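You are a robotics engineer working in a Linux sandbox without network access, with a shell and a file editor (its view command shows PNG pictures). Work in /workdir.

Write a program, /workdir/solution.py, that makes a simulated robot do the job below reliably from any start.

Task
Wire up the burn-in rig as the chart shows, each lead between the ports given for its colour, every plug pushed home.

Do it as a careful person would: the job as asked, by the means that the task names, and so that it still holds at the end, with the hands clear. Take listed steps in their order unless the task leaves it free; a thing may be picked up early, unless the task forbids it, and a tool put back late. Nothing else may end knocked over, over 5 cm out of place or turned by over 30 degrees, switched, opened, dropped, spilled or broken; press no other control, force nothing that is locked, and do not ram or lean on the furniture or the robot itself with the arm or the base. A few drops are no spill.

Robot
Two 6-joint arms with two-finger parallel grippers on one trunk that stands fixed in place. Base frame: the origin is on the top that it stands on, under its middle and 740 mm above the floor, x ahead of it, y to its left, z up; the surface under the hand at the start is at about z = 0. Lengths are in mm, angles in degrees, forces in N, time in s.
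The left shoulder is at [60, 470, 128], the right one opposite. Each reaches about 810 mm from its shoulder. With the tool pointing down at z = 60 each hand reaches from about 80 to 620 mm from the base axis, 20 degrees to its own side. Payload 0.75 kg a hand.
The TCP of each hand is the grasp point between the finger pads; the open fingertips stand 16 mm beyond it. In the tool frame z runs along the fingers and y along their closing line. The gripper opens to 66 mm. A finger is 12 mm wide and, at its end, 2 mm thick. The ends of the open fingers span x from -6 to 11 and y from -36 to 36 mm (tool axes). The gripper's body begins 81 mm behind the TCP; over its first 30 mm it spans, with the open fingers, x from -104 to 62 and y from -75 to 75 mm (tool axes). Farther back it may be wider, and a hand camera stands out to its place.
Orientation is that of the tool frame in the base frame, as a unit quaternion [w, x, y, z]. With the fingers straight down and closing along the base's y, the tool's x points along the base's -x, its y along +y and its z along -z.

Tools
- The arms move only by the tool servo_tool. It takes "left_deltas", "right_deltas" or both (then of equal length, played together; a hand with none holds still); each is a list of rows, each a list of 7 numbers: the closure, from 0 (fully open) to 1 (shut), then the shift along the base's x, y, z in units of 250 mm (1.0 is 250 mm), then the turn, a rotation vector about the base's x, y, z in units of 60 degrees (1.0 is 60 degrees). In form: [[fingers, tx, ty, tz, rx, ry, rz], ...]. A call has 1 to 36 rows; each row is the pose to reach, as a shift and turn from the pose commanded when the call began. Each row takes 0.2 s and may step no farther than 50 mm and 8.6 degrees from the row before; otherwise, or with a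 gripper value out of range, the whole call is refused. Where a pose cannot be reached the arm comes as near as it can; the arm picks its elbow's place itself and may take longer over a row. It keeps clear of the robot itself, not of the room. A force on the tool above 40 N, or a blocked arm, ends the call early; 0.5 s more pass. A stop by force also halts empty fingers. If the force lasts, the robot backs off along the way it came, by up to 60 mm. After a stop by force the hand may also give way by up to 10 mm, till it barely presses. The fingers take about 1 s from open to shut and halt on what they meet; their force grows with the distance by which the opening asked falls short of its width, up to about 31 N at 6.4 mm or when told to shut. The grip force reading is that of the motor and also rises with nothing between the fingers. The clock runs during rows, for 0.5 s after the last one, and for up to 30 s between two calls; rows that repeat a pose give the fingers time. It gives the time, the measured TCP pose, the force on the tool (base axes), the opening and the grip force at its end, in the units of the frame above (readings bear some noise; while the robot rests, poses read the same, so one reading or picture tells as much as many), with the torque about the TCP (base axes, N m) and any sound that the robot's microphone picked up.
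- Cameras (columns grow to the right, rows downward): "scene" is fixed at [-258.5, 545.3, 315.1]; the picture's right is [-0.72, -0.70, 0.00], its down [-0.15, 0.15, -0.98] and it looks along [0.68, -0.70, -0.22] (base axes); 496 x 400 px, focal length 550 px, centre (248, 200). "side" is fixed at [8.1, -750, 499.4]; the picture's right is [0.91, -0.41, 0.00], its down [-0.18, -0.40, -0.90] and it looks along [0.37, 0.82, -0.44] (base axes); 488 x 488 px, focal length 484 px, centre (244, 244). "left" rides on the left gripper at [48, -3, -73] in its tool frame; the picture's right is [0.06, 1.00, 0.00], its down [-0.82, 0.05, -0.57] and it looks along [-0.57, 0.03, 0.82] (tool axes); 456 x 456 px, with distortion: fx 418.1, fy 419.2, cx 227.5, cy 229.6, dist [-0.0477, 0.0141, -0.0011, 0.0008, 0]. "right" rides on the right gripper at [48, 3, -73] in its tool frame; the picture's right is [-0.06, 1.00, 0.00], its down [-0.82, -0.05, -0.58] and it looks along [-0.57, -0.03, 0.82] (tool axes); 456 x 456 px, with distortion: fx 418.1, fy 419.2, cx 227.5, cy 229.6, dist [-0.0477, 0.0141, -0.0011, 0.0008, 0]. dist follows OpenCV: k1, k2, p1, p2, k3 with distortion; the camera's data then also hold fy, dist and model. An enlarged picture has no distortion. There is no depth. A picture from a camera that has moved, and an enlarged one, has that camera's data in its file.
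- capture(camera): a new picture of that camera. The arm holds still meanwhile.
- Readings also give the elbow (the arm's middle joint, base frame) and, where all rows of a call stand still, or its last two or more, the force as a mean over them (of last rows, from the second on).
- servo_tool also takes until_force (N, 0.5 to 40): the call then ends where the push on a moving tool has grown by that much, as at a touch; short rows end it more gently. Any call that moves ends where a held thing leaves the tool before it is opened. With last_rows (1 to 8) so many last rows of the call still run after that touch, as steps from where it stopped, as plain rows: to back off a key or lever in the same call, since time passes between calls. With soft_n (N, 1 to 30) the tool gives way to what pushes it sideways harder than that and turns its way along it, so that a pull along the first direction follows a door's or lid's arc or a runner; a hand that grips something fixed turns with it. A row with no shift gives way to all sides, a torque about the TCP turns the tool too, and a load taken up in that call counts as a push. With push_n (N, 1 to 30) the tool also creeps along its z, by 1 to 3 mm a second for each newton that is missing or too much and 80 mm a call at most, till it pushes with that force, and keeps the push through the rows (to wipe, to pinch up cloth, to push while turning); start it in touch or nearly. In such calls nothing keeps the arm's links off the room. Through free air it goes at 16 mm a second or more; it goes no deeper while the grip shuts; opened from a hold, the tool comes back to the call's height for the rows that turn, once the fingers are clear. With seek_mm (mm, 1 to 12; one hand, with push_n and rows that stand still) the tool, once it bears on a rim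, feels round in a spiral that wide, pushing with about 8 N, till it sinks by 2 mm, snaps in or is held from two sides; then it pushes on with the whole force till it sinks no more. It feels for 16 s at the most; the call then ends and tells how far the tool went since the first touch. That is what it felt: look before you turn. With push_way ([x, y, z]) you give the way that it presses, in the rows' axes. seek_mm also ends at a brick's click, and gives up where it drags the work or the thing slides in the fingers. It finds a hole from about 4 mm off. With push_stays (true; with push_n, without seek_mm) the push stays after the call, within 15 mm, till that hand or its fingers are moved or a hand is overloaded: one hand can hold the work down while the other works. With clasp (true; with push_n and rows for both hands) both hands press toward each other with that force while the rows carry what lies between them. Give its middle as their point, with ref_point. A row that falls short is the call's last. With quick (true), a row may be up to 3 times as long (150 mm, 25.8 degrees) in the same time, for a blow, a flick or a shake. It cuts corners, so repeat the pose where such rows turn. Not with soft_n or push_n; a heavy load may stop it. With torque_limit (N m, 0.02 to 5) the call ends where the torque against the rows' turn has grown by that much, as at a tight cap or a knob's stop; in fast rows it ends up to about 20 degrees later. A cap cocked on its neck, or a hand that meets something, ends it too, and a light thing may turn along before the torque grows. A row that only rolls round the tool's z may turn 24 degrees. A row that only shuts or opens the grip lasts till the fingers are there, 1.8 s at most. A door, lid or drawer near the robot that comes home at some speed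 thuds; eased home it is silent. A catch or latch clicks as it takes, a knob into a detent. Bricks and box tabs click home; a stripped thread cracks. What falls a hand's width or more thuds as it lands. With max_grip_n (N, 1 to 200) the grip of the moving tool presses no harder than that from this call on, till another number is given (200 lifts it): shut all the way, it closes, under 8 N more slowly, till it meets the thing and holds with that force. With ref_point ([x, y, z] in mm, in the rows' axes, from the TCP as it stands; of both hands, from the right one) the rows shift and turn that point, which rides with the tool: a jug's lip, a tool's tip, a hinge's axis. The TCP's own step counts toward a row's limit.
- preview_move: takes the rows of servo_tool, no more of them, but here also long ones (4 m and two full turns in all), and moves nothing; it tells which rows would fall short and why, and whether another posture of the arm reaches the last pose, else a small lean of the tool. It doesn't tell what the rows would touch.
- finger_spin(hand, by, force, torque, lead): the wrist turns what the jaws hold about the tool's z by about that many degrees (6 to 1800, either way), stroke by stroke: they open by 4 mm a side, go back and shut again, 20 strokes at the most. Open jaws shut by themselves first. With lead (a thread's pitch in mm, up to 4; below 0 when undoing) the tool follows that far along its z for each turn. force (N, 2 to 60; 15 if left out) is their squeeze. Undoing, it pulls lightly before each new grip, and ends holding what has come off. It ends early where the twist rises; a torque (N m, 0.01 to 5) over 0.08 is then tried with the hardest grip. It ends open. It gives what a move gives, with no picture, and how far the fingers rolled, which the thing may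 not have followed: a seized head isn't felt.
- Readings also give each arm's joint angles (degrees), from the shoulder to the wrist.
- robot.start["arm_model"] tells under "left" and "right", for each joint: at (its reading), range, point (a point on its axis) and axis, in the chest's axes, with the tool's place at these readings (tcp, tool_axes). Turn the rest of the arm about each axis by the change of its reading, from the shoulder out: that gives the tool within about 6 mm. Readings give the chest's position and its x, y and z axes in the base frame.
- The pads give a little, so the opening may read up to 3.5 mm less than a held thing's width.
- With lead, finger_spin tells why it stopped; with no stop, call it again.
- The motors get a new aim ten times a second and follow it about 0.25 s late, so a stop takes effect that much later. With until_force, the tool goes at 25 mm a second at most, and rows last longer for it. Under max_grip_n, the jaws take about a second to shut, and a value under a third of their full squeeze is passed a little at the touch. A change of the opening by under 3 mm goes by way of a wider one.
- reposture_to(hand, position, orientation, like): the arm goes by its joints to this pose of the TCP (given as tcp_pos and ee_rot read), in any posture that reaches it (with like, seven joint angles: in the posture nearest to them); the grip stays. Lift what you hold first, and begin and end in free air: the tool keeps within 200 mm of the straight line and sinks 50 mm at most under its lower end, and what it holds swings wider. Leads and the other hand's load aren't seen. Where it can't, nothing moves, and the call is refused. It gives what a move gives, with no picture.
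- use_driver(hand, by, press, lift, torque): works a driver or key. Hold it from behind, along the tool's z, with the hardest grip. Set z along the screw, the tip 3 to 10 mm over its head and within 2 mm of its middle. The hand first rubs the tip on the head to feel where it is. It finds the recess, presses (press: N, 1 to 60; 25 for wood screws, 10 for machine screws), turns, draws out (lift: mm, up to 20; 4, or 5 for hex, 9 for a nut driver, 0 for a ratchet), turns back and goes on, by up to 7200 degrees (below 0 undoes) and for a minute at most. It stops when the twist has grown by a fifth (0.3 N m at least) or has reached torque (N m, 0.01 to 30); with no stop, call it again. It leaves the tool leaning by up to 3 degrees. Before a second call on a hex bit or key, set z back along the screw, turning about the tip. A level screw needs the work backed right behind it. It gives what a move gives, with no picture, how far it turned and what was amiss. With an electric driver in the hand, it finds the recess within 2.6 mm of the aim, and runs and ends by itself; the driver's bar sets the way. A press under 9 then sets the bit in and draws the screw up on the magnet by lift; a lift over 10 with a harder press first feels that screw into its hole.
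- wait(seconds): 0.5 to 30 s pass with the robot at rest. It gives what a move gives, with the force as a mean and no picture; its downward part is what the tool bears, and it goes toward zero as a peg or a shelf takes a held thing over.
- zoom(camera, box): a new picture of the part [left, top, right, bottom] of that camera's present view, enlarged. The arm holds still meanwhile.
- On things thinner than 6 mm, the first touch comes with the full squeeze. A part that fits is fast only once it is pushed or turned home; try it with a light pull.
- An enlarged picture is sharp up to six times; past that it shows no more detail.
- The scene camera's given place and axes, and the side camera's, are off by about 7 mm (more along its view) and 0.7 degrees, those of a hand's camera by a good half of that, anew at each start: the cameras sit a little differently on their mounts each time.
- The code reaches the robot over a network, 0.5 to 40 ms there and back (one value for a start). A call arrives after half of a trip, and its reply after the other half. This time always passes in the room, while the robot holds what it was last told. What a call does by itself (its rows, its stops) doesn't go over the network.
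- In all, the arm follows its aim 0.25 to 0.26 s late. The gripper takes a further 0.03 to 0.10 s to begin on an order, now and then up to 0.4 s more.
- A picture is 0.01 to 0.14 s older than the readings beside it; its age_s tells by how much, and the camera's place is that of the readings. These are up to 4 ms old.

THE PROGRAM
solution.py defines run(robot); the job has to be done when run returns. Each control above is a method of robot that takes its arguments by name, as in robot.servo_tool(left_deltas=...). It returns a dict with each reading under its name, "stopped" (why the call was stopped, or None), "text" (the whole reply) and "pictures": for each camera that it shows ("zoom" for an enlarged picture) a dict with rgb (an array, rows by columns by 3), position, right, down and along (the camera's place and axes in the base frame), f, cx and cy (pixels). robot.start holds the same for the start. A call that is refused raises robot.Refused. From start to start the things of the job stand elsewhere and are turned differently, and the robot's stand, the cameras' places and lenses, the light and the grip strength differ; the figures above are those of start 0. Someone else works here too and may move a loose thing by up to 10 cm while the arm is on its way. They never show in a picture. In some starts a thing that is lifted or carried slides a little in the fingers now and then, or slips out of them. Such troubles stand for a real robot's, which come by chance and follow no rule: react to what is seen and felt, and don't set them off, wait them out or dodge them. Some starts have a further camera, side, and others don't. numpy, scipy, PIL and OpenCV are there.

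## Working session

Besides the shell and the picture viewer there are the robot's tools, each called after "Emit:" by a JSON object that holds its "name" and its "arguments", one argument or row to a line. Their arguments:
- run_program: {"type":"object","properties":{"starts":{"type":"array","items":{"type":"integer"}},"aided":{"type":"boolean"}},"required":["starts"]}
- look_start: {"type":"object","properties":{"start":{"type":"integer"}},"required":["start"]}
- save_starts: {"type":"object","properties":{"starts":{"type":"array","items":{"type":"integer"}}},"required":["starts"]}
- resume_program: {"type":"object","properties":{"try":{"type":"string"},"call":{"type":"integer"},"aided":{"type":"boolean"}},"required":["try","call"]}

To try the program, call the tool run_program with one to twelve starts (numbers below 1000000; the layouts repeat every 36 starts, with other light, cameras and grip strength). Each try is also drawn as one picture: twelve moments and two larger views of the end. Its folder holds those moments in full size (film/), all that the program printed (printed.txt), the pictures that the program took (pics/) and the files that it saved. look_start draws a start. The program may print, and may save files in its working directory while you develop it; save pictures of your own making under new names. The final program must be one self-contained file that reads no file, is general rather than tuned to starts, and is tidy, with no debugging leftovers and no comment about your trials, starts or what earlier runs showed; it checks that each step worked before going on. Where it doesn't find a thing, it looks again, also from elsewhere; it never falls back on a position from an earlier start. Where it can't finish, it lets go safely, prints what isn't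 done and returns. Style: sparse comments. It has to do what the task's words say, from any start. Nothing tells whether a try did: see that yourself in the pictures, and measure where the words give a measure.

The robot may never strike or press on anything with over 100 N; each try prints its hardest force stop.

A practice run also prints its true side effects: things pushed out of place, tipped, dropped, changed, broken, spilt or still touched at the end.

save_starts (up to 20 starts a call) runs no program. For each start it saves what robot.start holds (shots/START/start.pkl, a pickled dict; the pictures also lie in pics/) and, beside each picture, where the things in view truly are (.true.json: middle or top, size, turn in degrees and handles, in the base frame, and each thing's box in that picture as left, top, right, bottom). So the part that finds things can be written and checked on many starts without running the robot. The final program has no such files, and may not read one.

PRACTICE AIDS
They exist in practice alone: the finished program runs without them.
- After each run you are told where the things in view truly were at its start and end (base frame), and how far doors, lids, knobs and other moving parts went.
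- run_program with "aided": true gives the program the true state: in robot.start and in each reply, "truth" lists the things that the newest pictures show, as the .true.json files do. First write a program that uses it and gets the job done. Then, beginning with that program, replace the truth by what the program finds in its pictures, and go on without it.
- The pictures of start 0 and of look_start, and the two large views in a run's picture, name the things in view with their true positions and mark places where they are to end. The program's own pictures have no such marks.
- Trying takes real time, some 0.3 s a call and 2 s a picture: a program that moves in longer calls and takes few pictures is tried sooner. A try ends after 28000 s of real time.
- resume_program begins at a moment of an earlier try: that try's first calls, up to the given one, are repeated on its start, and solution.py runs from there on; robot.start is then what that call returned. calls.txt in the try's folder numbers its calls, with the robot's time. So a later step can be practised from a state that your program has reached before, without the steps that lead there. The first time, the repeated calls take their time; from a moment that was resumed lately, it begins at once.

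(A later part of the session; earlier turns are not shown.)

```bash
cd /workdir; cat src/c_arm.py src/d_plug.py
```

```text
def finger_points(gap, depths):
    """Points along the outer edges of both fingers, in the hand's frame."""
    return np.array([[x, side * (gap / 2 + THICKENING * d), TIP_Z - d] for side in (-1, 1) for d in depths
                     for x in (TIP_FRONT - WIDENING * d, TIP_BACK + WIDENING * d)])


BULK = np.vstack([lattice((-104, -50, 0, 62), (-75, -25, 25, 75), (-81, -111)).reshape(-1, 3),
                  lattice([66], (-30, 0, 30), [-60])[0, :, 0], lattice([82], (-30, 0, 30), [-80])[0, :, 0]])


def skyline(P):
    """How high the rig, the units on its docks and the chart behind it stand under some points."""
    x, y = P[..., 0], P[..., 1]
    return np.maximum(np.select([x > 16, x > -3], [64, RIG_TOP + 1]) * (abs(y) < 295), (x - 95) * 4)


def headroom(T, gap, margin=8):
    """How far a hand at this pose is above the bench and the rig; its body and camera keep a margin."""
    fingers, bulk = carry(T, finger_points(gap, range(0, 90, 6))), carry(T, BULK)
    plugs = 30 * (bulk[:, 0] > -50)
    return min((fingers[:, 2] - skyline(fingers)).min(), (bulk[:, 2] - np.maximum(skyline(bulk), plugs)).min() - margin)


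class Arm:
    """One arm: its kinematics, its calibration against the rig, and moves that allow for joint friction."""

    JOINTS = [0, 1, 3, 4, 5, 6]
    # spread of the unknowns: base pose, camera mount, joint zeros, joint gains
    SPREAD = np.r_[300, 300, 6, 0.5, 0.5, 15, 3, 3, 3, 0.4, 0.4, 0.4, 1, 0.7, 0.7, 2, 2, 2, [0.005] * 6]
    # why the arm trails its command: offset of the commanded pose, joint friction, sag, and a rest that drifts
    LAG = np.r_[[0] * 6, 0.17, 0.97, 0.46, 0.19, 0.24, 0.26, 0.28, 0.13, 0.3, [0] * 6]
    LAG_SPREAD = np.r_[2, 2, 3, 1.2, 1, 0.3, 0.04, 0.15, 0.08, 0.05, 0.06, 0.05, 0.05, 0.05, 0.3, [0.05] * 6]
    STIFFNESS = np.array([1.7, 4.5, 4.5, 2, 3, 2])

    def __init__(self, robot, side):
        self.robot, self.side, self.sign = robot, side, 1 if side == 'left' else -1
        start = robot.start
        model = start['arm_model'][side]
        chest = pose(start['chest position'], np.array(start['chest axes']).T)
        self.home = np.array(model['at'])[self.JOINTS]
        self.limits = np.array(model['range'])[self.JOINTS]
        self.points = carry(chest, model['point'])[self.JOINTS]
        axes = np.array(model['axis'])[self.JOINTS] @ chest[:3, :3].T
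        self.axes = axes / norm(axes)[:, None]
        self.tool = pose(carry(chest, model['tcp']),
                         Rotation.from_matrix(chest[:3, :3] @ np.array(model['tool_axes']).T).as_matrix())
        self.closure, self.snapped = 0.0, False
        self.read(start)
        self.command = moved(self.reported, 8 * Z)
        self.lag, self.lag_spread = self.LAG.copy(), np.diag(self.LAG_SPREAD ** 2)
        self.mount = inverse(self.reported) @ View(start['pictures'][side]).reported
        self.camera_in_hand = self.mount
        self.fixes, self.x = [], np.zeros(len(self.SPREAD))

    def chain(self, q):
        """The TCP's pose in the base frame and its Jacobian."""
        T, axes, points = np.eye(4), [], []
        for axis, point, angle in zip(self.axes, self.points, q - self.home):
            axes.append(T[:3, :3] @ axis)
            points.append(carry(T, point))
            R = turn(axis * angle)
            T = T @ pose(point - R @ point, R)
        T = T @ self.tool
        return T, np.r_[np.radians(np.cross(axes, T[:3, 3] - points)).T, np.transpose(axes)]

    def camera(self, q):
        """The camera's calibrated pose, with its Jacobians for the joints and for the calibration."""
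        x, q0 = self.x, q - self.home
        T, J = self.chain(q + x[12:18] + x[18:] * q0)
        B = turn(x[3:6])
        T = pose(x[:3], B) @ T
        C = T @ moved(self.mount, x[6:12])
        spin = B @ J[3:]
        J = np.r_[B @ J[:3] + np.radians(np.cross(spin.T, C[:3, 3] - T[:3, 3])).T, spin]
        base = np.eye(6)
        base[:3, 3:] = np.radians(np.cross(np.eye(3), C[:3, 3] - x[:3])).T
        return C, J, np.c_[base, np.kron(np.eye(2), T[:3, :3]), J, J * q0]

    def hand_at(self, q):
        C, J, _ = self.camera(q)
        H = C @ inverse(self.camera_in_hand)
        return H, np.r_[J[:3] + np.radians(np.cross(J[3:].T, H[:3, 3] - C[:3, 3])).T, J[3:]]

    @property
    def base(self):
        return pose(self.x[:3], turn(self.x[3:6]))

    @property
    def hand(self):
        return self.hand_at(self.q)[0]

    def solve(self, T, q, model=None):
        """Joint angles near q for a pose, and what is left of the distance."""
        q, weight = np.array(q, float), np.array([1, 1, 1, 4, 4, 4.0])
        for _ in range(30):
            now, J = (model or self.hand_at)(q)
            miss, J = between(now, T) * weight, J * weight[:, None]
            if norm(miss) < 0.005:
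                break
            step = np.linalg.solve(J.T @ J + 1e-3 * np.eye(6), J.T @ miss)
            q += step * min(1, 20 / abs(step).max())
        return q, norm(miss)

    def posture(self, T, elbow=36):
        """Joint angles for a pose, or None if it is not comfortably within reach."""
        wrist = carry(inverse(self.base) @ T @ inverse(self.tool), self.points[4])
        if norm(wrist - self.points[1]) > 615 or norm(carry(inverse(self.base), T[:3, 3])) < 180:
            return None
        facing = np.degrees(np.arctan2(-T[0, 1], T[1, 1]))
        q, miss = self.solve(T, [50, 15, 95, 0, 70, 50 + self.sign * facing])
        q[5] = wrap(q[5])
        inside = (q > self.limits[:, 0] + 5).all() and (q < self.limits[:, 1] - 5).all()
        return q if miss < 0.1 and inside and elbow < q[2] < 160 and q[4] > 15 and abs(q[3]) < 100 else None

    def reaches(self, *poses):
        return all(self.posture(T) is not None for T in poses)

    def read(self, reply):
        self.reply = reply
        w, *v = reply[self.side + '_ee_rot']
        self.reported = pose(reply[self.side + '_tcp_pos'], Rotation.from_quat([*v, w]).as_matrix())
        self.q = self.solve(self.reported, np.array(reply[self.side + '_joint angles'])[self.JOINTS], self.chain)[0]
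        self.gap = reply[self.side + '_finger_gap']

    @property
    def force(self):
        return turn(self.x[3:6]) @ self.reply.get(self.side + '_mean force', self.reply[self.side + '_ft_force'])

    def calibrate(self, view, information):
        spread = np.linalg.inv(information) + np.diag([0.2, 0.2, 0.2, 0.05, 0.05, 0.05]) ** 2
        if not self.fixes:
            base = view.T @ inverse(view.reported)
            self.x[:6] = between(np.eye(4), base)
        self.fixes.append((view.q, view.T, np.linalg.cholesky(np.linalg.inv(spread)).T))
        for _ in range(4 if len(self.fixes) < 6 else 1):
            H, g = np.diag(self.SPREAD ** -2), -self.x / self.SPREAD ** 2
            for q, T, W in self.fixes[-80:]:
                C, _, G = self.camera(q)
                A, r = W @ G, W @ between(C, T)
                weight = 1 / (1 + r @ r / 60) if len(self.fixes) > 8 else 1
                H, g = H + weight * A.T @ A, g + weight * A.T @ r
            self.x = self.x + np.linalg.solve(H, g)

    def view(self, picture):
        view = View(picture)
        view.q = self.solve(view.reported @ inverse(self.mount), self.q, self.chain)[0]
        view.T = self.camera(view.q)[0]
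        view.hand = view.T @ inverse(self.camera_in_hand)
        view.hide_fingers(self.gap)
        return view

    def look(self, picture=None):
        """A picture from the hand's camera, which also refines the calibration where it shows the rig."""
        view = self.view(picture or self.robot.capture(camera=self.side)['pictures'][self.side])
        if self.fixes:
            view.marks, information = locate(view, (30, 5, 3) if len(self.fixes) < 5 else (6, 3))
        else:
            view.marks, information = search_rig(view)
        if len(view.marks) >= 5:
            self.calibrate(view, information)
        view.T = self.camera(view.q)[0]
        view.hand = view.T @ inverse(self.camera_in_hand)
        return view

    def vantage(self, place, distance, lean, yaw):
        """The pose of the hand whose camera sees a place from this direction, or None if it cannot go there."""
        R = attitude(lean - 27, yaw)
        T = pose(place - distance * attitude(lean, yaw)[:, 2] - R @ self.camera_in_hand[:3, 3], R)
        return T if headroom(T, GAP) > 30 and self.reaches(T) else None

    def find_fingers(self, views):
        """Place the camera on the hand by the open fingertips in its pictures."""
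        pixels = finger_corners(views)
        tips = np.array([[x, y, TIP_Z] for y in (-GAP / 2, GAP / 2) for x in (TIP_FRONT, TIP_BACK)])
        guess = moved(self.mount, np.r_[0, 0, 0, self.x[9:12]])
        fit = least_squares(lambda d: np.r_[(views[0].px(tips, moved(guess, d)) - pixels).ravel() / 0.5,
                                            d / [6, 6, 6, 0.3, 0.3, 0.3]], np.zeros(6))
        if abs(fit.fun).max() > 4:
            return False
        self.camera_in_hand = moved(guess, fit.x)
        return True

    def send(self, poses, **options):
        rows = [[float(self.closure), *(between(self.command, T) / [250, 250, 250, 60, 60, 60]).tolist()]
                for T in poses]
        self.read(self.robot.servo_tool(**{self.side + '_deltas': rows}, **options))
        self.command = poses[-1]
        self.snapped |= 'snap' in self.reply['text']
        if self.reply['stopped'] or 'push_n' in options:
            self.command = self.aim(self.q, np.zeros(6))
            self.lag_spread[:6, :6] += np.diag([10, 10, 10, 2, 2, 2]) ** 2

    def lag_terms(self, q, way):
        T, J = self.chain(q)
        lever = np.degrees(J[2] - 100 * np.radians(np.cross(J[3:].T, T[:3, 2])[:, 2])) / 100
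        return np.c_[-np.linalg.pinv(J) @ block_diag(np.eye(3), T[:3, :3]), np.diag(way),
                     np.diag(lever)[:, [1, 2, 4]], np.eye(6)]

    def aim(self, q, way):
        """The pose to command for the joints to come to rest at q, sliding in the given ways."""
        return self.chain(q + self.lag_terms(q, way) @ self.lag)[0]

    def follow(self, path, hold=0, learn=True, **options):
        """Run through joint angles, and learn from where the arm ends up."""
        steps = np.diff([self.q, *path], axis=0)
        ways = np.tanh(steps / 0.03)
        aims = [self.aim(q, way) for q, way in zip(path, ways)]
        self.send(aims + aims[-1:] * hold, **options)
        if self.reply['stopped'] or not learn:
            return
        P, H, miss = self.lag_spread, self.lag_terms(path[-1], ways[-1]), path[-1] - self.q
        kept = np.r_[[1] * 15, [np.exp(-0.05 - abs(steps.sum(0)).max() / 20)] * 6]
        P = P * np.outer(kept, kept) + np.diag((1 - kept ** 2) * 0.12 ** 2)
        miss, self.lag = miss + H @ (self.lag * (1 - kept)), self.lag * kept
        noise = 0.1 + min(0.15, 0.05 * abs(steps[-1]).max()) + self.LAG[6:12] * np.exp(-abs(steps[-2:].sum(0)) / 0.08)
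        S = H @ P @ H.T + np.diag(noise ** 2)
        if miss @ np.linalg.solve(S, miss) > 60:
            P[:6, :6] += np.diag([10, 10, 10, 2, 2, 2]) ** 2
            S = H @ P @ H.T + np.diag(noise ** 2)
        gain = np.linalg.solve(S, H @ P).T
        self.lag, self.lag_spread = self.lag + gain @ miss, P - gain @ H @ P
        self.command = pose(self.command[:3, 3] + self.lag[:3], self.command[:3, :3] @ turn(self.lag[3:6]))
        self.lag[:6] = 0

    def line(self, A, B, q, speed):
        d = between(A, B)
        n = int(np.ceil(max(norm(d[:3]) / (0.2 * speed), norm(d[3:]) / 6, 0.5)))
        path = []
        for k in range(1, n + 1):
            q, miss = self.solve(moved(A, d * k / n), q)
            if miss > 0.5:
                raise Trouble('out of reach')
            path.append(q)
        return path

    def play(self, path, hold=0, **options):
        for k in range(0, len(path), 30):
            self.follow(np.array(path[k:k + 30]), hold=hold if k + 30 >= len(path) else 0, **options)
            if self.reply['stopped']:
                raise Trouble(f'the {self.side} arm was stopped: {self.reply["stopped"]}')

    def move(self, *poses, speed=150, **options):
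        """Go in straight lines through poses of the hand."""
        path = [self.q]
        for A, B in zip([self.hand, *poses], poses):
            path += self.line(A, B, path[-1], speed)
        self.play(path[1:], **options)

    def travel(self, T, speed=190, above=45):
        """Go to a pose by the joints, well above the bench and the rig on the way."""
        goal = self.posture(T, elbow=25)
        if goal is None:
            raise Trouble('out of reach')
        shares = np.linspace(0, 1, 25)
        path = self.q + (goal - self.q) * shares[:, None]
        poses = [self.hand_at(q)[0] for q in path]
        room = np.array([headroom(P, max(self.gap, GAP * (1 - self.closure)), -20) for P in poses])
        wanted = np.minimum(above, np.minimum(room[0] + 150 * shares, room[-1] + 150 * (1 - shares)))
        lifts = (np.maximum(wanted - room, 0)[:, None] - 200 * abs(shares - shares[:, None])).max(0)
        path = [self.q, *(self.solve(moved(P, Z * up), q)[0] for P, q, up in zip(poses, path, lifts)), goal]
        poses = [self.hand_at(q)[0] for q in path]
        steps = np.array([between(A, B) for A, B in zip(poses, poses[1:])])
        times = np.r_[0, np.cumsum(np.max([norm(steps[:, :3]) / (0.2 * speed), norm(steps[:, 3:]) / 6,
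                                           abs(np.diff(path, axis=0)).max(1) / 12], 0) + 1e-6)]
        ticks = np.cumsum([0.5, *[1] * int(times[-1]), 0.5, 0.2])
        self.play(np.transpose([np.interp(ticks / ticks[-1] * times[-1], times, q) for q in np.transpose(path)]), hold=1)

    def arrive(self, T, way, run=4.0):
        """Come to a pose with a short run-up along way, so that every joint slides in from a known side."""
        q = self.solve(T, self.q)[0]
        d = q - self.solve(moved(T, -run * way), q)[0]
        d = np.sign(d) * np.maximum(abs(d), [0.2, 0.35, 0.35, 0.4, 0.4, 0.4])
        lead_in = self.line(self.hand, self.hand_at(q - 1.15 * d)[0], self.q, 50)
        self.play([*lead_in, *(q - d * np.array([1.15, 0.55, 0.2, 0])[:, None])])
        return between(self.hand, T)

    def press(self, T, force):
        """Aim at a pose and lean on whatever is in the way with a further force."""
        q = self.solve(T, self.q)[0]
        give = np.degrees(self.hand_at(q)[1][:3]).T @ force / 1000 / self.STIFFNESS
        way = np.tanh((q - self.solve(moved(T, -unit(force)), q)[0]) / 0.03)
        goal = between(self.command, self.aim(q + give, way))
        self.send([moved(self.command, goal * share) for share in (0.35, 0.7, 1, 1)])

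    def grip(self, gap, rows=1, **options):
        self.closure = float(np.clip(1 - gap / GAP, 0, 1))
        self.send([self.command] * rows, **options)


class Plug:
    """A plug at pose T: origin where the metal tip leaves the body, x along the tip, y across the wide side."""

    def __init__(self, colour, kind, T):
        self.colour, self.kind, self.T = colour, kind, T
        self.length, self.width, self.height, self.radius, self.tip = PLUGS[kind]
        self.core = np.array([self.length, self.width, self.height]) / 2 - self.radius
        self.centre = -X * self.length / 2
        self.middle, self.tail = carry(T, [self.centre, -X * (self.length + BOOT)])
        self.spine = carry(T, np.linspace(0, -self.length, 4)[:, None] * X)[:, :2]
        self.yaw = np.degrees(np.arctan2(T[1, 0], T[0, 0]))
        self.on_edge = 'usb' in kind and abs(T[2, 1]) > 0.7
        self.match = self.fill = 0.0

    def at(self, T):
        return Plug(self.colour, self.kind, T)

    def lying(self, place, yaw):
        R = turn(Z * yaw)
        return self.at(pose([*place[:2], self.height / 2] - R @ self.centre, R))

    def shifted(self, d):
        """Its pose after a small move about its middle, in its own axes."""
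        R = turn(d[3:])
        return self.T @ pose(d[:3] + self.centre - R @ self.centre, R)

    @cached_property
    def skin(self):
        """Points all over its body and boot."""
        P = lattice(np.linspace(-1, 1, 13), *[np.linspace(-1, 1, 5)] * 2).reshape(-1, 3)
        P = P[abs(P).max(1) == 1] * (self.core + self.radius)
        inner = P.clip(-self.core, self.core)
        boot = lattice(-self.length - np.arange(2, BOOT + 1, 2), (-2, 2), (-2, 2)).reshape(-1, 3)
        return carry(self.T, np.vstack([self.centre + inner + self.radius * unit(P - inner), boot]))

    def boot_radius(self, x):
        return np.interp(x + self.length, [-BOOT, 0], [2.2, 3.2])

    def clearance(self, P):
        """Distance of points in its own frame from its body and boot."""
        out = abs(P - self.centre) - self.core
        body = norm(np.maximum(out, 0)) + np.minimum(out.max(-1), 0) - self.radius
        x = np.clip(P[..., 0], -self.length - BOOT, -self.length)
        return np.minimum(body, norm(P - x[..., None] * X) - self.boot_radius(x))

    def outline(self, eye, step):
        """Points and normals of its outline as seen from eye, all in its own frame."""
        corners = self.centre + self.core * lattice(*[(-1, 1)] * 3).reshape(8, 3)
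        along = unit(self.centre - eye)
        flat = (corners - eye) / ((corners - eye) @ along)[:, None] @ np.linalg.svd([along])[2][1:].T
        a = corners[cv2.convexHull(flat.astype(np.float32), returnPoints=False).ravel()]
        b = np.roll(a, -1, 0)
        n = unit(np.cross(a - eye, b - eye))
        n *= np.sign(((a - self.centre) * n).sum(1, keepdims=True))
        points, normals = [a], [unit(n + np.roll(n, 1, 0))]
        for k, count in enumerate(np.ceil(norm(b - a) / step).astype(int)):
            points.append(a[k] + (b[k] - a[k]) * (np.arange(count)[:, None] + 0.5) / count)
            normals.append(np.tile(n[k], (count, 1)))
        normals = np.vstack(normals)
        points = np.vstack(points) + self.radius * normals
        x = np.arange(-self.length - BOOT + 1, -self.length - 1, step)[:, None]
        for side in unit(np.cross([X, -X], eye)):
            points = np.vstack([points, x * X + self.boot_radius(x) * side])
            normals = np.vstack([normals, 0 * x + side])
        rays = (points + normals)[:, None] + unit(points - eye)[:, None] * np.arange(-21, 22, 3)[:, None]
        free = self.clearance(rays).min(1) > 0.5
        return points[free], normals[free]

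    def edges(self, view, reach):
        """Outline points, where the picture shows them within reach mm, and their normals in mm per pixel."""
        P, N = self.outline(carry(inverse(self.T), view.T[:3, 3]), 1.2)
        uv = view.px(carry(self.T, P))
        n = view.px(carry(self.T, P + N)) - uv
        shown = view.shows(uv + n) & view.shows(uv - n)
        P, uv, n = P[shown], uv[shown], n[shown]
        steps = np.linspace(-reach, reach, 41)
        fall = -np.gradient(sample(view.contrast(self.colour), uv[:, None] + steps[:, None] * n[:, None]), steps, axis=1)
        k = (fall * (1 - 0.5 * (steps / reach) ** 2)).argmax(1).clip(1, 39)
        before, top, after = (fall[np.arange(len(k)), k + i] for i in (-1, 0, 1))
        uv = uv + n * (steps[k] + peak(before, top, after).clip(-1, 1) * reach / 20)[:, None]
        return P, uv, n / norm(n)[:, None] ** 2 * ramp(top, 0.08, 0.4)[:, None]

    def fitted(self, views, spread, reaches=(3.5, 2, 1.2)):
        """The plug moved, by about spread at most, to where its outline meets the edges in the views."""
        d, plug = np.zeros(6), self
        for reach in reaches:
            edges = [plug.edges(view, reach) for view in views]

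            def misses(d):
                T = self.shifted(d)
                return np.concatenate([((v.px(carry(T, P)) - uv) * n).sum(1) for v, (P, uv, n) in zip(views, edges)])

            miss = misses(d)
            J = np.array([misses(d + e) - miss for e in np.eye(6) * 0.05]).T / 0.05
            prior = np.diag((0.5 / np.array(spread)) ** 2)
            for scale in reach * np.array([0.6, 0.4, 0.3, 0.2, 0.2, 0.2]):
                W = J.T / (1 + (miss / scale) ** 2)
                step = -np.linalg.solve(W @ J + prior, W @ miss + prior @ d)
                d, miss = d + step, miss + J @ step
            plug = self.at(self.shifted(d))
        sharp = np.concatenate([norm(n) > 0 for _, _, n in edges])
        plug.match = (sharp & (abs(miss) < 0.5)).sum() / max(len(miss), 30)
        plug.fill = plug.filled(views)
        return plug

    def filled(self, views):
        """How much of its body shows in its colour, where nothing else is in front, without spilling over."""
        P = carry(self.T, self.centre + self.core * lattice(np.linspace(-1, 1, 9), *[(-1, 0, 1)] * 2).reshape(-1, 3))
        own = sum(sample(v.paints[self.colour], v.px(P)) @ v.shows(v.px(P)) for v in views)
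        bare = sum(sample(v.bare, v.px(P)) @ v.shows(v.px(P)) for v in views)
        spill = []
        for view in views:
            points, normals = self.outline(carry(inverse(self.T), view.T[:3, 3]), 3)
            uv = view.px(carry(self.T, points + 4.5 * normals))
            spill.extend(sample(view.paints[self.colour], uv)[view.shows(uv)])
        return min(own / max(own + bare, 0.5 * len(P)), 1.2 - 2 * sum(spill) / max(len(spill), 1))


def spot(views, colour, kind, place, roll=0):
    """The best match for a plug lying near a place, and its score."""
    plug = Plug(colour, kind, np.eye(4))
    z = (plug.width if roll else plug.height) / 2
    grid = lattice(np.arange(-plug.length - BOOT, 5, 2), np.arange(-16, 16.1, 1.6), [0]).reshape(-1, 3)
    turns = np.array([turn(Z * yaw) for yaw in range(0, 360, 12)])
    shifts = lattice(*[np.arange(-8, 9, 2)] * 2, [z]).reshape(-1, 3) + [*place[:2], 0]
    cells = (grid - plug.centre) @ turns.transpose(0, 2, 1)
    cells = (cells[:, None, :, :2] + (shifts[:, None, :2] - place[:2]) + 48)[..., ::-1].astype(np.float32)
    score = weight = 0
    for view in views:
        uv = view.px(lattice(*[np.arange(-48, 49)] * 2, [z])[:, :, 0] + [*place[:2], 0])
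        shown = view.shows(uv)
        seen = shown[34:63, 34:63].mean()
        if seen < 0.5:
            continue
        rays = (view.T[:3, 3] - shifts.mean(0)) @ turns
        rays = grid[:, None] + (rays / rays[:, 2:])[:, None, None] * np.linspace(-z + 1.5, z - 1.5, 3)[:, None]
        gap = plug.clearance(rays @ turn(X * roll)).min(-1)
        inside, around = ramp(gap, 0.5, -1) * np.where(grid[:, 0] < -plug.length - 2, 2, 1), ramp(gap, 0, 1.5) * (gap < 4)
        own, bare = (sample(sample(image, uv) * shown, cells) for image in (view.paints[colour], view.bare))
        score = score + ((own - bare) @ inside[..., None] - own @ around[..., None])[..., 0] / inside.sum(1).mean()
        weight += seen
    if not weight:
        return plug, 0.0
    k, j = np.unravel_index(score.argmax(), score.shape)
    return plug.at(pose(shifts[j] - turns[k] @ plug.centre, turns[k] @ turn(X * roll))), score[k, j] / weight


def blobs(views, colour, middle, reach):
    """Places on the bench where the views show a lump of this colour."""
    grid = lattice(np.arange(max(middle[0] - reach, -420), min(middle[0] + reach, -8), 1.5),
                   np.arange(middle[1] - reach, middle[1] + reach, 1.5), [5])[:, :, 0]
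    total = count = 0
    for view in views:
        uv = view.px(grid)
        shown = view.shows(uv) * ramp(unit(view.T[:3, 3] - grid)[..., 2], 0.4, 0.6)
        total, count = total + sample(view.paints[colour], uv) * shown, count + shown
    paint = total / np.maximum(count, 0.8)
    lumps = cv2.GaussianBlur(paint, (0, 0), 3.5) - cv2.GaussianBlur(paint, (0, 0), 12)
    tops = (lumps == ndimage.maximum_filter(lumps, 13)) & (lumps > 0.26)
    return grid[tops][np.argsort(-lumps[tops])][:6]


def best_views(views, place):
    around = place + lattice((-15, 15), (-15, 15), [0])
    return sorted(views, key=lambda view: -view.merit(around).mean())[:3]


def find_plugs(views, colour, kinds, middle, reach, known):
    """The plugs of this colour within reach of a place, the surest first. Those known may still be there."""
    found = [p.fitted(best_views(views, p.middle), [4, 4, 1, 5, 3, 10]) for p in known]
    sure = [p for p in found if p.match * p.fill > 0.82]
    for place in blobs(views, colour, middle, reach) if len(sure) < len(kinds) else []:
        if len(sure) < len(kinds) and all(norm(place - p.middle) > 15 for p in sure):
            near = best_views(views, place)
            spots = [spot(near, colour, kind, place, roll) for kind in set(kinds) for roll in (0, 90)[:1 + ('usb' in kind)]]
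            fits = [plug.fitted(near, [5, 5, 1, 5, 3, 10]) for plug, score in spots if score > 0.3]
            found += fits
            sure += [p for p in fits if p.match * p.fill > 0.82][:1]
    plugs = []
    for plug in sorted(found, key=lambda p: 0.08 * p.on_edge - p.match * p.fill):
        if plug.match > 0.45 and plug.fill > 0.6 and all(norm(plug.middle - p.middle) > 13 for p in plugs):
            plugs.append(plug)
    return plugs
```

```bash
cd /workdir; cat src/e_clutter.py src/f_bench.py
```

```text
def cable_points(views, colour, grid, pixels, plugs):
    """The points of the grid that lie in the middle of a cable of this colour in the views."""
    values = []
    for view, uv in zip(views, pixels):
        scale = norm(view.T[:3, 3] - grid.mean(0)) / view.f[0]
        others = np.max([p for c, p in view.paints.items() if c != colour], 0) > 0.5
        blind = view.hidden.copy()
        blind[[0, -1]] = blind[:, [0, -1]] = True
        for plug in plugs:
            if plug.colour == colour:
                blind |= view.covered(plug.skin, 1.2 / scale)
        own = (view.paints[colour] > 0.5) & ~blind & ~others
        inside, outside = (cv2.distanceTransform(m.astype(np.uint8), cv2.DIST_L2, 5) * scale for m in (own, ~own))
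        blind |= cv2.dilate((inside > 5).astype(np.uint8), np.ones([int(11 / scale)] * 2)) > 0
        value = np.clip(cv2.GaussianBlur(np.minimum(inside - outside, 1.8), (0, 0), 0.8) + 0.3, -4, 2)
        values.append(sample(np.where(blind, 0, np.where(others, np.maximum(value, -0.3), value)), uv))
    values = np.array(values)
    kept = np.flatnonzero((values.sum(0) > 2.4 + 0.2 * len(views)) & ((values > 1.2).sum(0) >= 2))
    score, votes = values[:, kept].sum(0), values[:, kept] > 0.5
    wins = np.zeros(len(kept))
    for view, uv, vote in zip(views, pixels, votes):
        best = np.zeros(view.grey.shape, np.float32)
        at = tuple(np.rint(uv[kept][vote]).astype(int).T[::-1])
        np.maximum.at(best, at, score[vote])
        wins[vote] += score[vote] > 0.87 * cv2.dilate(best, np.ones((5, 5)))[at]
    points = grid[kept[wins >= np.maximum(2, votes.sum(0) - 1)]]
    tree = KDTree(points)
    count, pieces = connected_components(tree.sparse_distance_matrix(tree, 3))
    spans = np.array([norm(np.ptp(points[pieces == k], axis=0)) for k in range(count)])
    return points[spans[pieces] > 9]


def above(T):
    """Where a hand comes down from to this pose."""
    return moved(T, -24 * T[:3, 2] + 12 * Z)


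class Grasp:
    """Where the hand goes to take hold of something, how wide it opens, and how much speaks against it.

    The fingers come down run mm ahead of the place and slide to it; they draw what they hold back before they lift it.
    """

    def __init__(self, place, yaw, tilt, low=1.0, gap=25.0, run=0):
        R = attitude(tilt, yaw)
        pad = np.array([*place[:2], low + (TIP_BACK - TIP_FRONT) / 2 * abs(R[2, 0])])
        self.T = pose(pad - R @ [(TIP_FRONT + TIP_BACK) / 2, 0, TIP_Z], R)
        self.yaw, self.tilt, self.low, self.gap, self.run = yaw, tilt, low, gap, run
        self.back = self.harm = self.cost = 0

    def hindrance(self, points, radii, weights):
        """For each point, how badly the fingers would meet it: from brushing it aside to catching it."""
        x, y, z = ((points - self.T[:3, 3]) @ self.T[:3, :3]).T
        depth = np.maximum(TIP_Z - z, 0)
        beside = np.maximum(TIP_FRONT - x, x - TIP_BACK) - WIDENING * depth
        met = ramp(np.maximum(beside - 0.7, z - TIP_Z) - radii, 0.5, -1.2)
        out = abs(y) - self.gap / 2
        return met * (weights * ramp(out - THICKENING * depth - radii, 1.5, -2) + 5 * ramp(out, 1.8, 0))


class Clutter:
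    """What lies around a place: points along the cables' middles, and the plugs."""

    def __init__(self, views, middle, plugs, reach=70):
        self.plugs = plugs
        grid = lattice(np.arange(middle[0] - reach, min(middle[0] + reach, -12)),
                       np.arange(middle[1] - reach, middle[1] + reach), np.arange(CABLE, 34)).reshape(-1, 3)
        pixels = [view.px(grid).astype(np.float32) for view in views]
        cables = [cable_points(views, colour, grid, pixels, plugs) for colour in COLOURS]
        colours, points = np.repeat(COLOURS, [len(c) for c in cables]), np.vstack(cables)
        real = np.ones(len(points), bool)
        for plug in plugs:
            local = carry(inverse(plug.T), points)
            real &= plug.clearance(local) > np.where(colours == plug.colour, 1.4, 0.3)
            metal = norm(np.maximum(abs(local - X * plug.tip / 2) - np.r_[plug.tip, HOLES[plug.kind]] / 2, 0))
            real &= ~np.isin(colours, ['black', 'white']) | (metal > 0.5)
        self.colours, self.points = colours[real], points[real]

    def obstacles(self, plug):
        """The points near a plug that are not its own, their radii, and how bad it is to brush them."""
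        local = carry(inverse(plug.T), self.points)
        behind = -local[:, 0] - plug.length
        own = (self.colours == plug.colour) & (behind > -1) & (abs(local[:, 1]) < 5 + 0.25 * behind)
        parts = [(self.points[~own], CABLE, 0.8)]
        parts += [(p.skin, *((1, 12) if p.middle[2] > 19 else (0, 1.5))) for p in self.plugs if p is not plug]
        table = np.vstack([np.c_[points, np.tile(rest, (len(points), 1))] for points, *rest in parts])
        table = table[abs((table[:, :3] - plug.middle) @ turn(Z * plug.yaw)[:, 1]) < 36]
        return table[:, :3], table[:, 3], table[:, 4]

    def grasps(self, plug):
        """Ways to take the plug by its body, the best first. Sliding fingers push aside a cable that lies over it."""
        points, radii, weights = self.obstacles(plug)
        width, height = (plug.height, plug.width) if plug.on_edge else (plug.width, plug.height)
        ahead, across, _ = axes = turn(Z * plug.yaw).T
        x, y, z = axes @ (points - plug.T[:3, 3]).T
        on_top = (abs(y) < width / 2 + 1) & (x < plug.tip + 1) & (z > 1.5)
        solid = radii < CABLE
        firm = solid | (points[:, 2] < plug.middle[2] - 0.5)
        tilts = (3, 10) if plug.on_edge else (25, 15, 32, 3)
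        spots = [*product((0, -5, 5), (0, 1.8, 3.3), [0]), *product([0], [0], (-45, -35, -26, -18, 18, 26, 35))]
        found = []
        for tilt, flip, (along, high, run), left, right in product(tilts, (0, 180), spots, (6, 4, 2.5), (6, 4, 2.5)):
            place = carry(plug.T, plug.centre + along * X)
            grasp = Grasp(place + across * (left - right) / 2, plug.yaw + flip, tilt,
                          max(place[2] - height / 2 - 0.5, 0) + 0.8 + high, width + left + right, run)
            stages = [(run, 1), *((run * share, firm) for share in (0, 0.33, 0.67) if run)]
            if run < 0 or (on_top & (x > along - plug.length / 2)).any() or plug.T[0, 3] > -plug.tip:
                grasp.back = plug.length / 2 - along + plug.tip + 4
                stages += [(-grasp.back * share, solid) for share in (0.5, 1)]
            harm = np.max([count * grasp.hindrance(points - at * ahead, radii, weights) for at, count in stages], 0)
            grasp.harm = np.sort(np.r_[0, 0, 0, harm])[-3:].mean()
            grasp.cost = (grasp.harm + 0.012 * abs(tilt - tilts[0]) + flip / 120 + 0.06 * abs(along)
                          + (0.12 + 0.008 * tilt) * high + 0.03 * ((6 - left) ** 2 + (6 - right) ** 2)
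                          + 0.6 * (run != 0) + abs(run) / 80 + grasp.back / 80)
            found.append(grasp)
        return sorted(found, key=lambda g: g.cost)


ALONG = np.arange(0, LEAD + 1, 10)


def blend(views, images, P):
    """What the images show at some points, going mostly by the nearest and steepest view; 0 where none does."""
    total, weight = 0, 1e-9
    for view, image in zip(views, images):
        share = view.merit(P)[..., None] ** 8
        total, weight = total + share * sample(image, view.px(P)), weight + share
    return total / weight


def trace(views, a, b):
    """Points along the cable from plug a to plug b."""
    grid = lattice(np.arange(-420, -4, 2), np.arange(-450, 470, 2), [0])[:, :, 0]
    grid[..., 2] = np.max([np.interp(norm((grid - p.tail)[..., :2]), [0, 40, 110], [p.tail[2], 0.75 * p.tail[2], 2.5])
                           for p in (a, b)], 0)
    own, bare = blend(views, [np.dstack([v.paints[a.colour], v.bare]) for v in views], grid).reshape(-1, 2).T
    cost = 0.1 + 2 * (1 - own) ** 2 + 25 * bare ** 4
    node = np.arange(len(cost)).reshape(grid.shape[:2])
    i = np.concatenate([n.ravel() for n in (node[:-1], node[:, :-1], node[:-1, :-1], node[:-1, 1:])])
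    j = np.concatenate([n.ravel() for n in (node[1:], node[:, 1:], node[1:, 1:], node[1:, :-1])])
    grid = grid.reshape(-1, 3)
    first, last = (norm((grid - p.tail)[:, :2]).argmin() for p in (a, b))
    graph = coo_matrix(((cost[i] + cost[j]) * norm(grid[i] - grid[j]), (i, j)), [len(cost)] * 2)
    onward = dijkstra(graph, directed=False, indices=last, return_predecessors=True)[1]
    path = [first]
    while path[-1] != last:
        path.append(onward[path[-1]])
    return grid[path]


def evened(points):
    """A cable's course on the bench, with a point for each entry of ALONG."""
    points = ndimage.gaussian_filter1d(points[:, :2], 2, axis=0, mode='nearest')
    length = np.r_[0, np.cumsum(norm(np.diff(points, axis=0)))]
    return np.transpose([np.interp(ALONG / LEAD * length[-1], length, x) for x in points.T])


def towed(course, goal):
    """A cable's course once its first point is drawn to goal: it straightens only as far as it has to."""
    spans = np.maximum(norm(course - goal), 1e-6)
    k = min((ALONG[:len(course)] < spans).sum(), len(course) - 1)
    return np.vstack([np.linspace(goal, goal + (course[k] - goal) * min(1, ALONG[k] / spans[k]), k + 1), course[k + 1:]])


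def trailing(course, plug):
    """A cable's course once the plug at its start has been carried to a new place."""
    stub = plug.tail[:2] - ALONG[:4, None] * plug.T[:2, 0]
    return np.vstack([stub[:3], towed(course[3:], stub[3])])


def distance(points, course):
    """How near each point comes to a course."""
    start, step = course[:-1], np.diff(course, axis=0)
    offset = points[..., None, :] - start
    share = ((offset * step).sum(-1) / np.maximum(norm(step) ** 2, 1e-6)).clip(0, 1)
    return norm(offset - share[..., None] * step).min(-1)


def encloses(outline, point):
    return cv2.pointPolygonTest(outline.astype(np.float32), (float(point[0]), float(point[1])), False) > 0


def covers(course, plug):
    return ramp(distance(plug.spine, course), 26, 8).mean()


def crowds(other, plug):
    """How much another plug is in the way of the fingers; one in a port is up where they are thick."""
    gap = distance(plug.spine[1:], np.array([other.spine[0], other.tail[:2]])).min() - (plug.width + other.width) / 2
    return 3 * ramp(gap, 26, 14) if other.middle[2] > 19 else 1.5 * ramp(gap, 12, 3)


class Bench:
    """What is known of the leads: the loose plugs, those in their ports, and how the cables run."""

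    def __init__(self):
        self.loose, self.seated, self.courses, self.above = [], {}, {}, set()

    def open_ports(self, colour):
        return [port for port in CHART[colour] if port not in self.seated]

    def plugs(self, colour=None):
        return [p for p in [*self.seated.values(), *self.loose] if colour in (None, p.colour)]

    def missing(self):
        return [colour for colour in COLOURS if len(self.plugs(colour)) < 2]

    def note(self, views, middle, reach):
        """Bring the list of loose plugs up to date around a place."""
        old, self.loose = self.loose, []
        for colour in filter(self.open_ports, COLOURS):
            kinds = [PORTS[port][0] for port in self.open_ports(colour)]
            known = [p for p in old if p.colour == colour]
            shown = [p for p in known if norm(p.middle[:2] - middle[:2]) < reach
                     and sum(v.shows(v.px(p.skin)).mean() for v in views) > 0.9]
            found = find_plugs(views, colour, kinds, middle, reach, shown)
            found += [p for p in known if p not in shown and all(norm(p.middle - q.middle) > 13 for q in found)]
            for kind in sorted(set(kinds)):
                self.loose += [p for p in found if p.kind == kind][:kinds.count(kind)]

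    def follow_cables(self, views):
        """Trace every lead whose ends are known, and see which lies on which."""
        hides = {}
        for colour in set(COLOURS) - set(self.missing()):
            points = trace(views, *self.plugs(colour))
            self.courses[colour] = evened(points)
            for other in set(COLOURS) - {colour}:
                own, foreign = blend(views, [np.dstack([v.paints[colour], v.paints[other]]) for v in views], points).T
                hides[other, colour] = np.maximum(foreign - own, 0).sum()
        self.above = {(a, b) for (a, b), amount in hides.items() if amount > hides.get((b, a), 0) + 1}

    def course(self, plug):
        """The plug's cable, from the plug on."""
        course = self.courses.get(plug.colour, plug.tail[:2] - ALONG[:, None] * plug.T[:2, 0])
        return course if norm(course[0] - plug.tail[:2]) < norm(course[-1] - plug.tail[:2]) else course[::-1]

    def take(self, plug):
        self.courses[plug.colour] = self.course(plug)
        self.loose.remove(plug)

    def put(self, plug, port=None):
        self.courses[plug.colour] = trailing(self.courses[plug.colour], plug)
        if port:
            self.seated[port] = plug
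        else:
            self.loose.append(plug)

    def ways(self, colour):
        """Each order in which the loose plugs of a lead can go to its open ports."""
        plugs = [p for p in self.loose if p.colour == colour]
        return [list(zip(order, ports))
                for order, ports in product(permutations(plugs), permutations(self.open_ports(colour), len(plugs)))
                if plugs and all(plug.kind == PORTS[port][0] for plug, port in zip(order, ports))]

    def snare(self, loop, course, plugs):
        """How bad it is that a finished loop lies around just one end of a lead, so that the two would interlock."""
        apart = abs(sum(PORTS[a][1] - PORTS[b][1] for a, b in zip(CHART[loop], CHART[plugs[0].colour]))) / 2
        return (0.25 + 3 * ramp(apart, 190, 270)) * (sum(encloses(course, p.tail) for p in plugs) == 1)

    def harms(self, moves, direct):
        """How much harder these moves would make it to deal with each lead."""
        colour, harm = moves[0][0].colour, dict.fromkeys(COLOURS, 0.0)
        others = [p for p in self.loose if p.colour != colour]
        course = self.course(moves[0][0])
        for k, (plug, port) in enumerate(moves):
            seated = plug.at(socket(port))
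            new = trailing(course, seated)
            for other in others:
                swept = encloses(np.vstack([course[8:], new[:7:-1]]), other.middle)
                harm[other.colour] += 0.4 * swept + 0.5 * crowds(seated, other) + 0.5 * covers(self.course(other), plug)
            for mate, goal in moves[k + 1:]:
                sides = np.sign([mate.tail[1] - plug.tail[1], mate.tail[1] - PORTS[port][1], PORTS[goal][1] - PORTS[port][1]])
                twists = np.count_nonzero(np.diff(sides))
                harm[colour] += (0.7 * covers(new[:-8], mate) + 0.5 * crowds(seated, mate) + 0.4 * twists ** 2
                                 + ramp(norm(mate.tail - seated.tail), 220, 400) * direct(plug, port))
            course = new[::-1]
        for other in {p.colour for p in others}:
            plugs = [p for p in others if p.colour == other]
            harm[other] += (0.7 * sum(covers(course, p) for p in plugs) + self.snare(colour, course, plugs)
                            + 1.5 * ((other, colour) in self.above))
        return harm

    def next_move(self, direct, setbacks):
        """The plug and port that begin the order of work in which the leads get least in each other's way."""
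        plans = {}
        for colour in filter(self.ways, COLOURS):
            options = [(moves[0], self.harms(moves, direct)) for moves in self.ways(colour)]
            plans[colour] = min(options, key=lambda o: sum(o[1].values()) + 0.3 * setbacks[o[0][1]])

        def cost(order):
            (_, port), _ = plans[order[0]]
            return (sum(plans[a][1][b] for a, b in combinations(order, 2)) + 0.1 * setbacks[port] ** 2
                    + 2 * len(self.open_ports(order[0])))

        return plans[min(permutations(plans), key=cost)[0]][0]

    def trapped(self, plug):
        """How badly the plug's lead would interlock with finished ones if it were taken from where it lies."""
        return sum(self.snare(colour, course, [plug]) for colour, course in self.courses.items()
                   if not self.open_ports(colour) and (colour, plug.colour) in self.above)

    def crowding(self, plug, instead_of=None):
        """How hard it would be to pick up a plug that lay like this."""
        return (sum(2 * covers(course, plug) for colour, course in self.courses.items() if colour != plug.colour)
                + sum(crowds(other, plug) for other in self.plugs() if other is not instead_of))

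    def tugs(self, plug):
        """Ways to draw the plug to a clearer place by its cable, the best first: where to pinch, its heading, the pull."""
        course, found = self.course(plug), []
        fast = len(self.open_ports(plug.colour)) == 1
        others = [c for colour, c in self.courses.items() if colour != plug.colour]
        for k in range(1, 20):
            heading = np.degrees(np.arctan2(*(course[k - 1] - course[k + 1])[::-1]))
            room = min(distance(course[k], c) for c in [*others, course[k + 4:]])
            room = min(room, *(distance(course[k], p.spine) - p.middle[2] for p in self.plugs()))
            for angle, length in product(range(-75, 76, 25), (35, 60, 90, 125)):
                shift = -length * turn(Z * (heading + angle))[:, 0]
                near, far = (towed(part, course[k] + shift[:2]) for part in (course[k::-1], course[k:]))
                yaw = np.degrees(np.arctan2(*(near[-1] - near[-2])[::-1]))
                outcome = plug.lying(near[-1] + (plug.length / 2 + BOOT) * unit(near[-1] - near[-2]), yaw)
                spare = LEAD - ALONG[k] - norm(far[0] - course[-1])
                if norm(near[-1] - course[0]) > 18 and (spare > 50 or not fast) and far[0, 0] < -70:
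                    cost = (3 * ramp(room, 22, 6) + self.crowding(outcome, plug) + self.trapped(outcome) + length / 200
                            + covers(far[3:], outcome) + k / 25 + (yaw / 110) ** 2 + ramp(spare, 60, -20))
                    found.append((cost, course[k], heading, shift))
        return [tug[1:] for tug in sorted(found, key=lambda f: f[0])]

    def places(self, held, port):
        """Ways to lay down the plug that was last taken, on the way to its port, the best first."""
        course, goal = self.courses[held.colour], PORTS[port][1]
        mates = [PORTS[p][1] for p in self.open_ports(held.colour) if p != port]
        ys = np.arange(min(course[0, 1], goal) - 60, max(course[0, 1], goal) + 60, 9)
        for yaws in ((0, -30, 30), (-65, 65), (-100, 100)):
            found = []
            for x, y, yaw in product(range(-262, -39, 17), ys[abs(ys) < 300], yaws):
                plug = held.lying([x, y], yaw)
                new, span = trailing(course, plug), norm(plug.tail[:2] - course[-1])
                if mates or span < LEAD - 80:
                    bend = norm(unit(new[3] - new[8]) - plug.T[:2, 0])
                    slack = ramp(LEAD - norm(np.diff(new, axis=0)).sum(), 20, 120)
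                    short = sum(ramp((y - mate) * np.sign(goal - mate), 30, 10) for mate in mates)
                    found.append((self.crowding(plug) + 2 * covers(new[8:], plug) + 0.3 * bend + 0.5 * slack + 0.5 * short
                                  + abs(yaw) / 200 + norm(new[0] - course[0]) / 600 + ramp(span, 220, 400)
                                  + ramp(x, -75, 25), plug))
            yield from (plug for _, plug in sorted(found, key=lambda f: f[0]))
```

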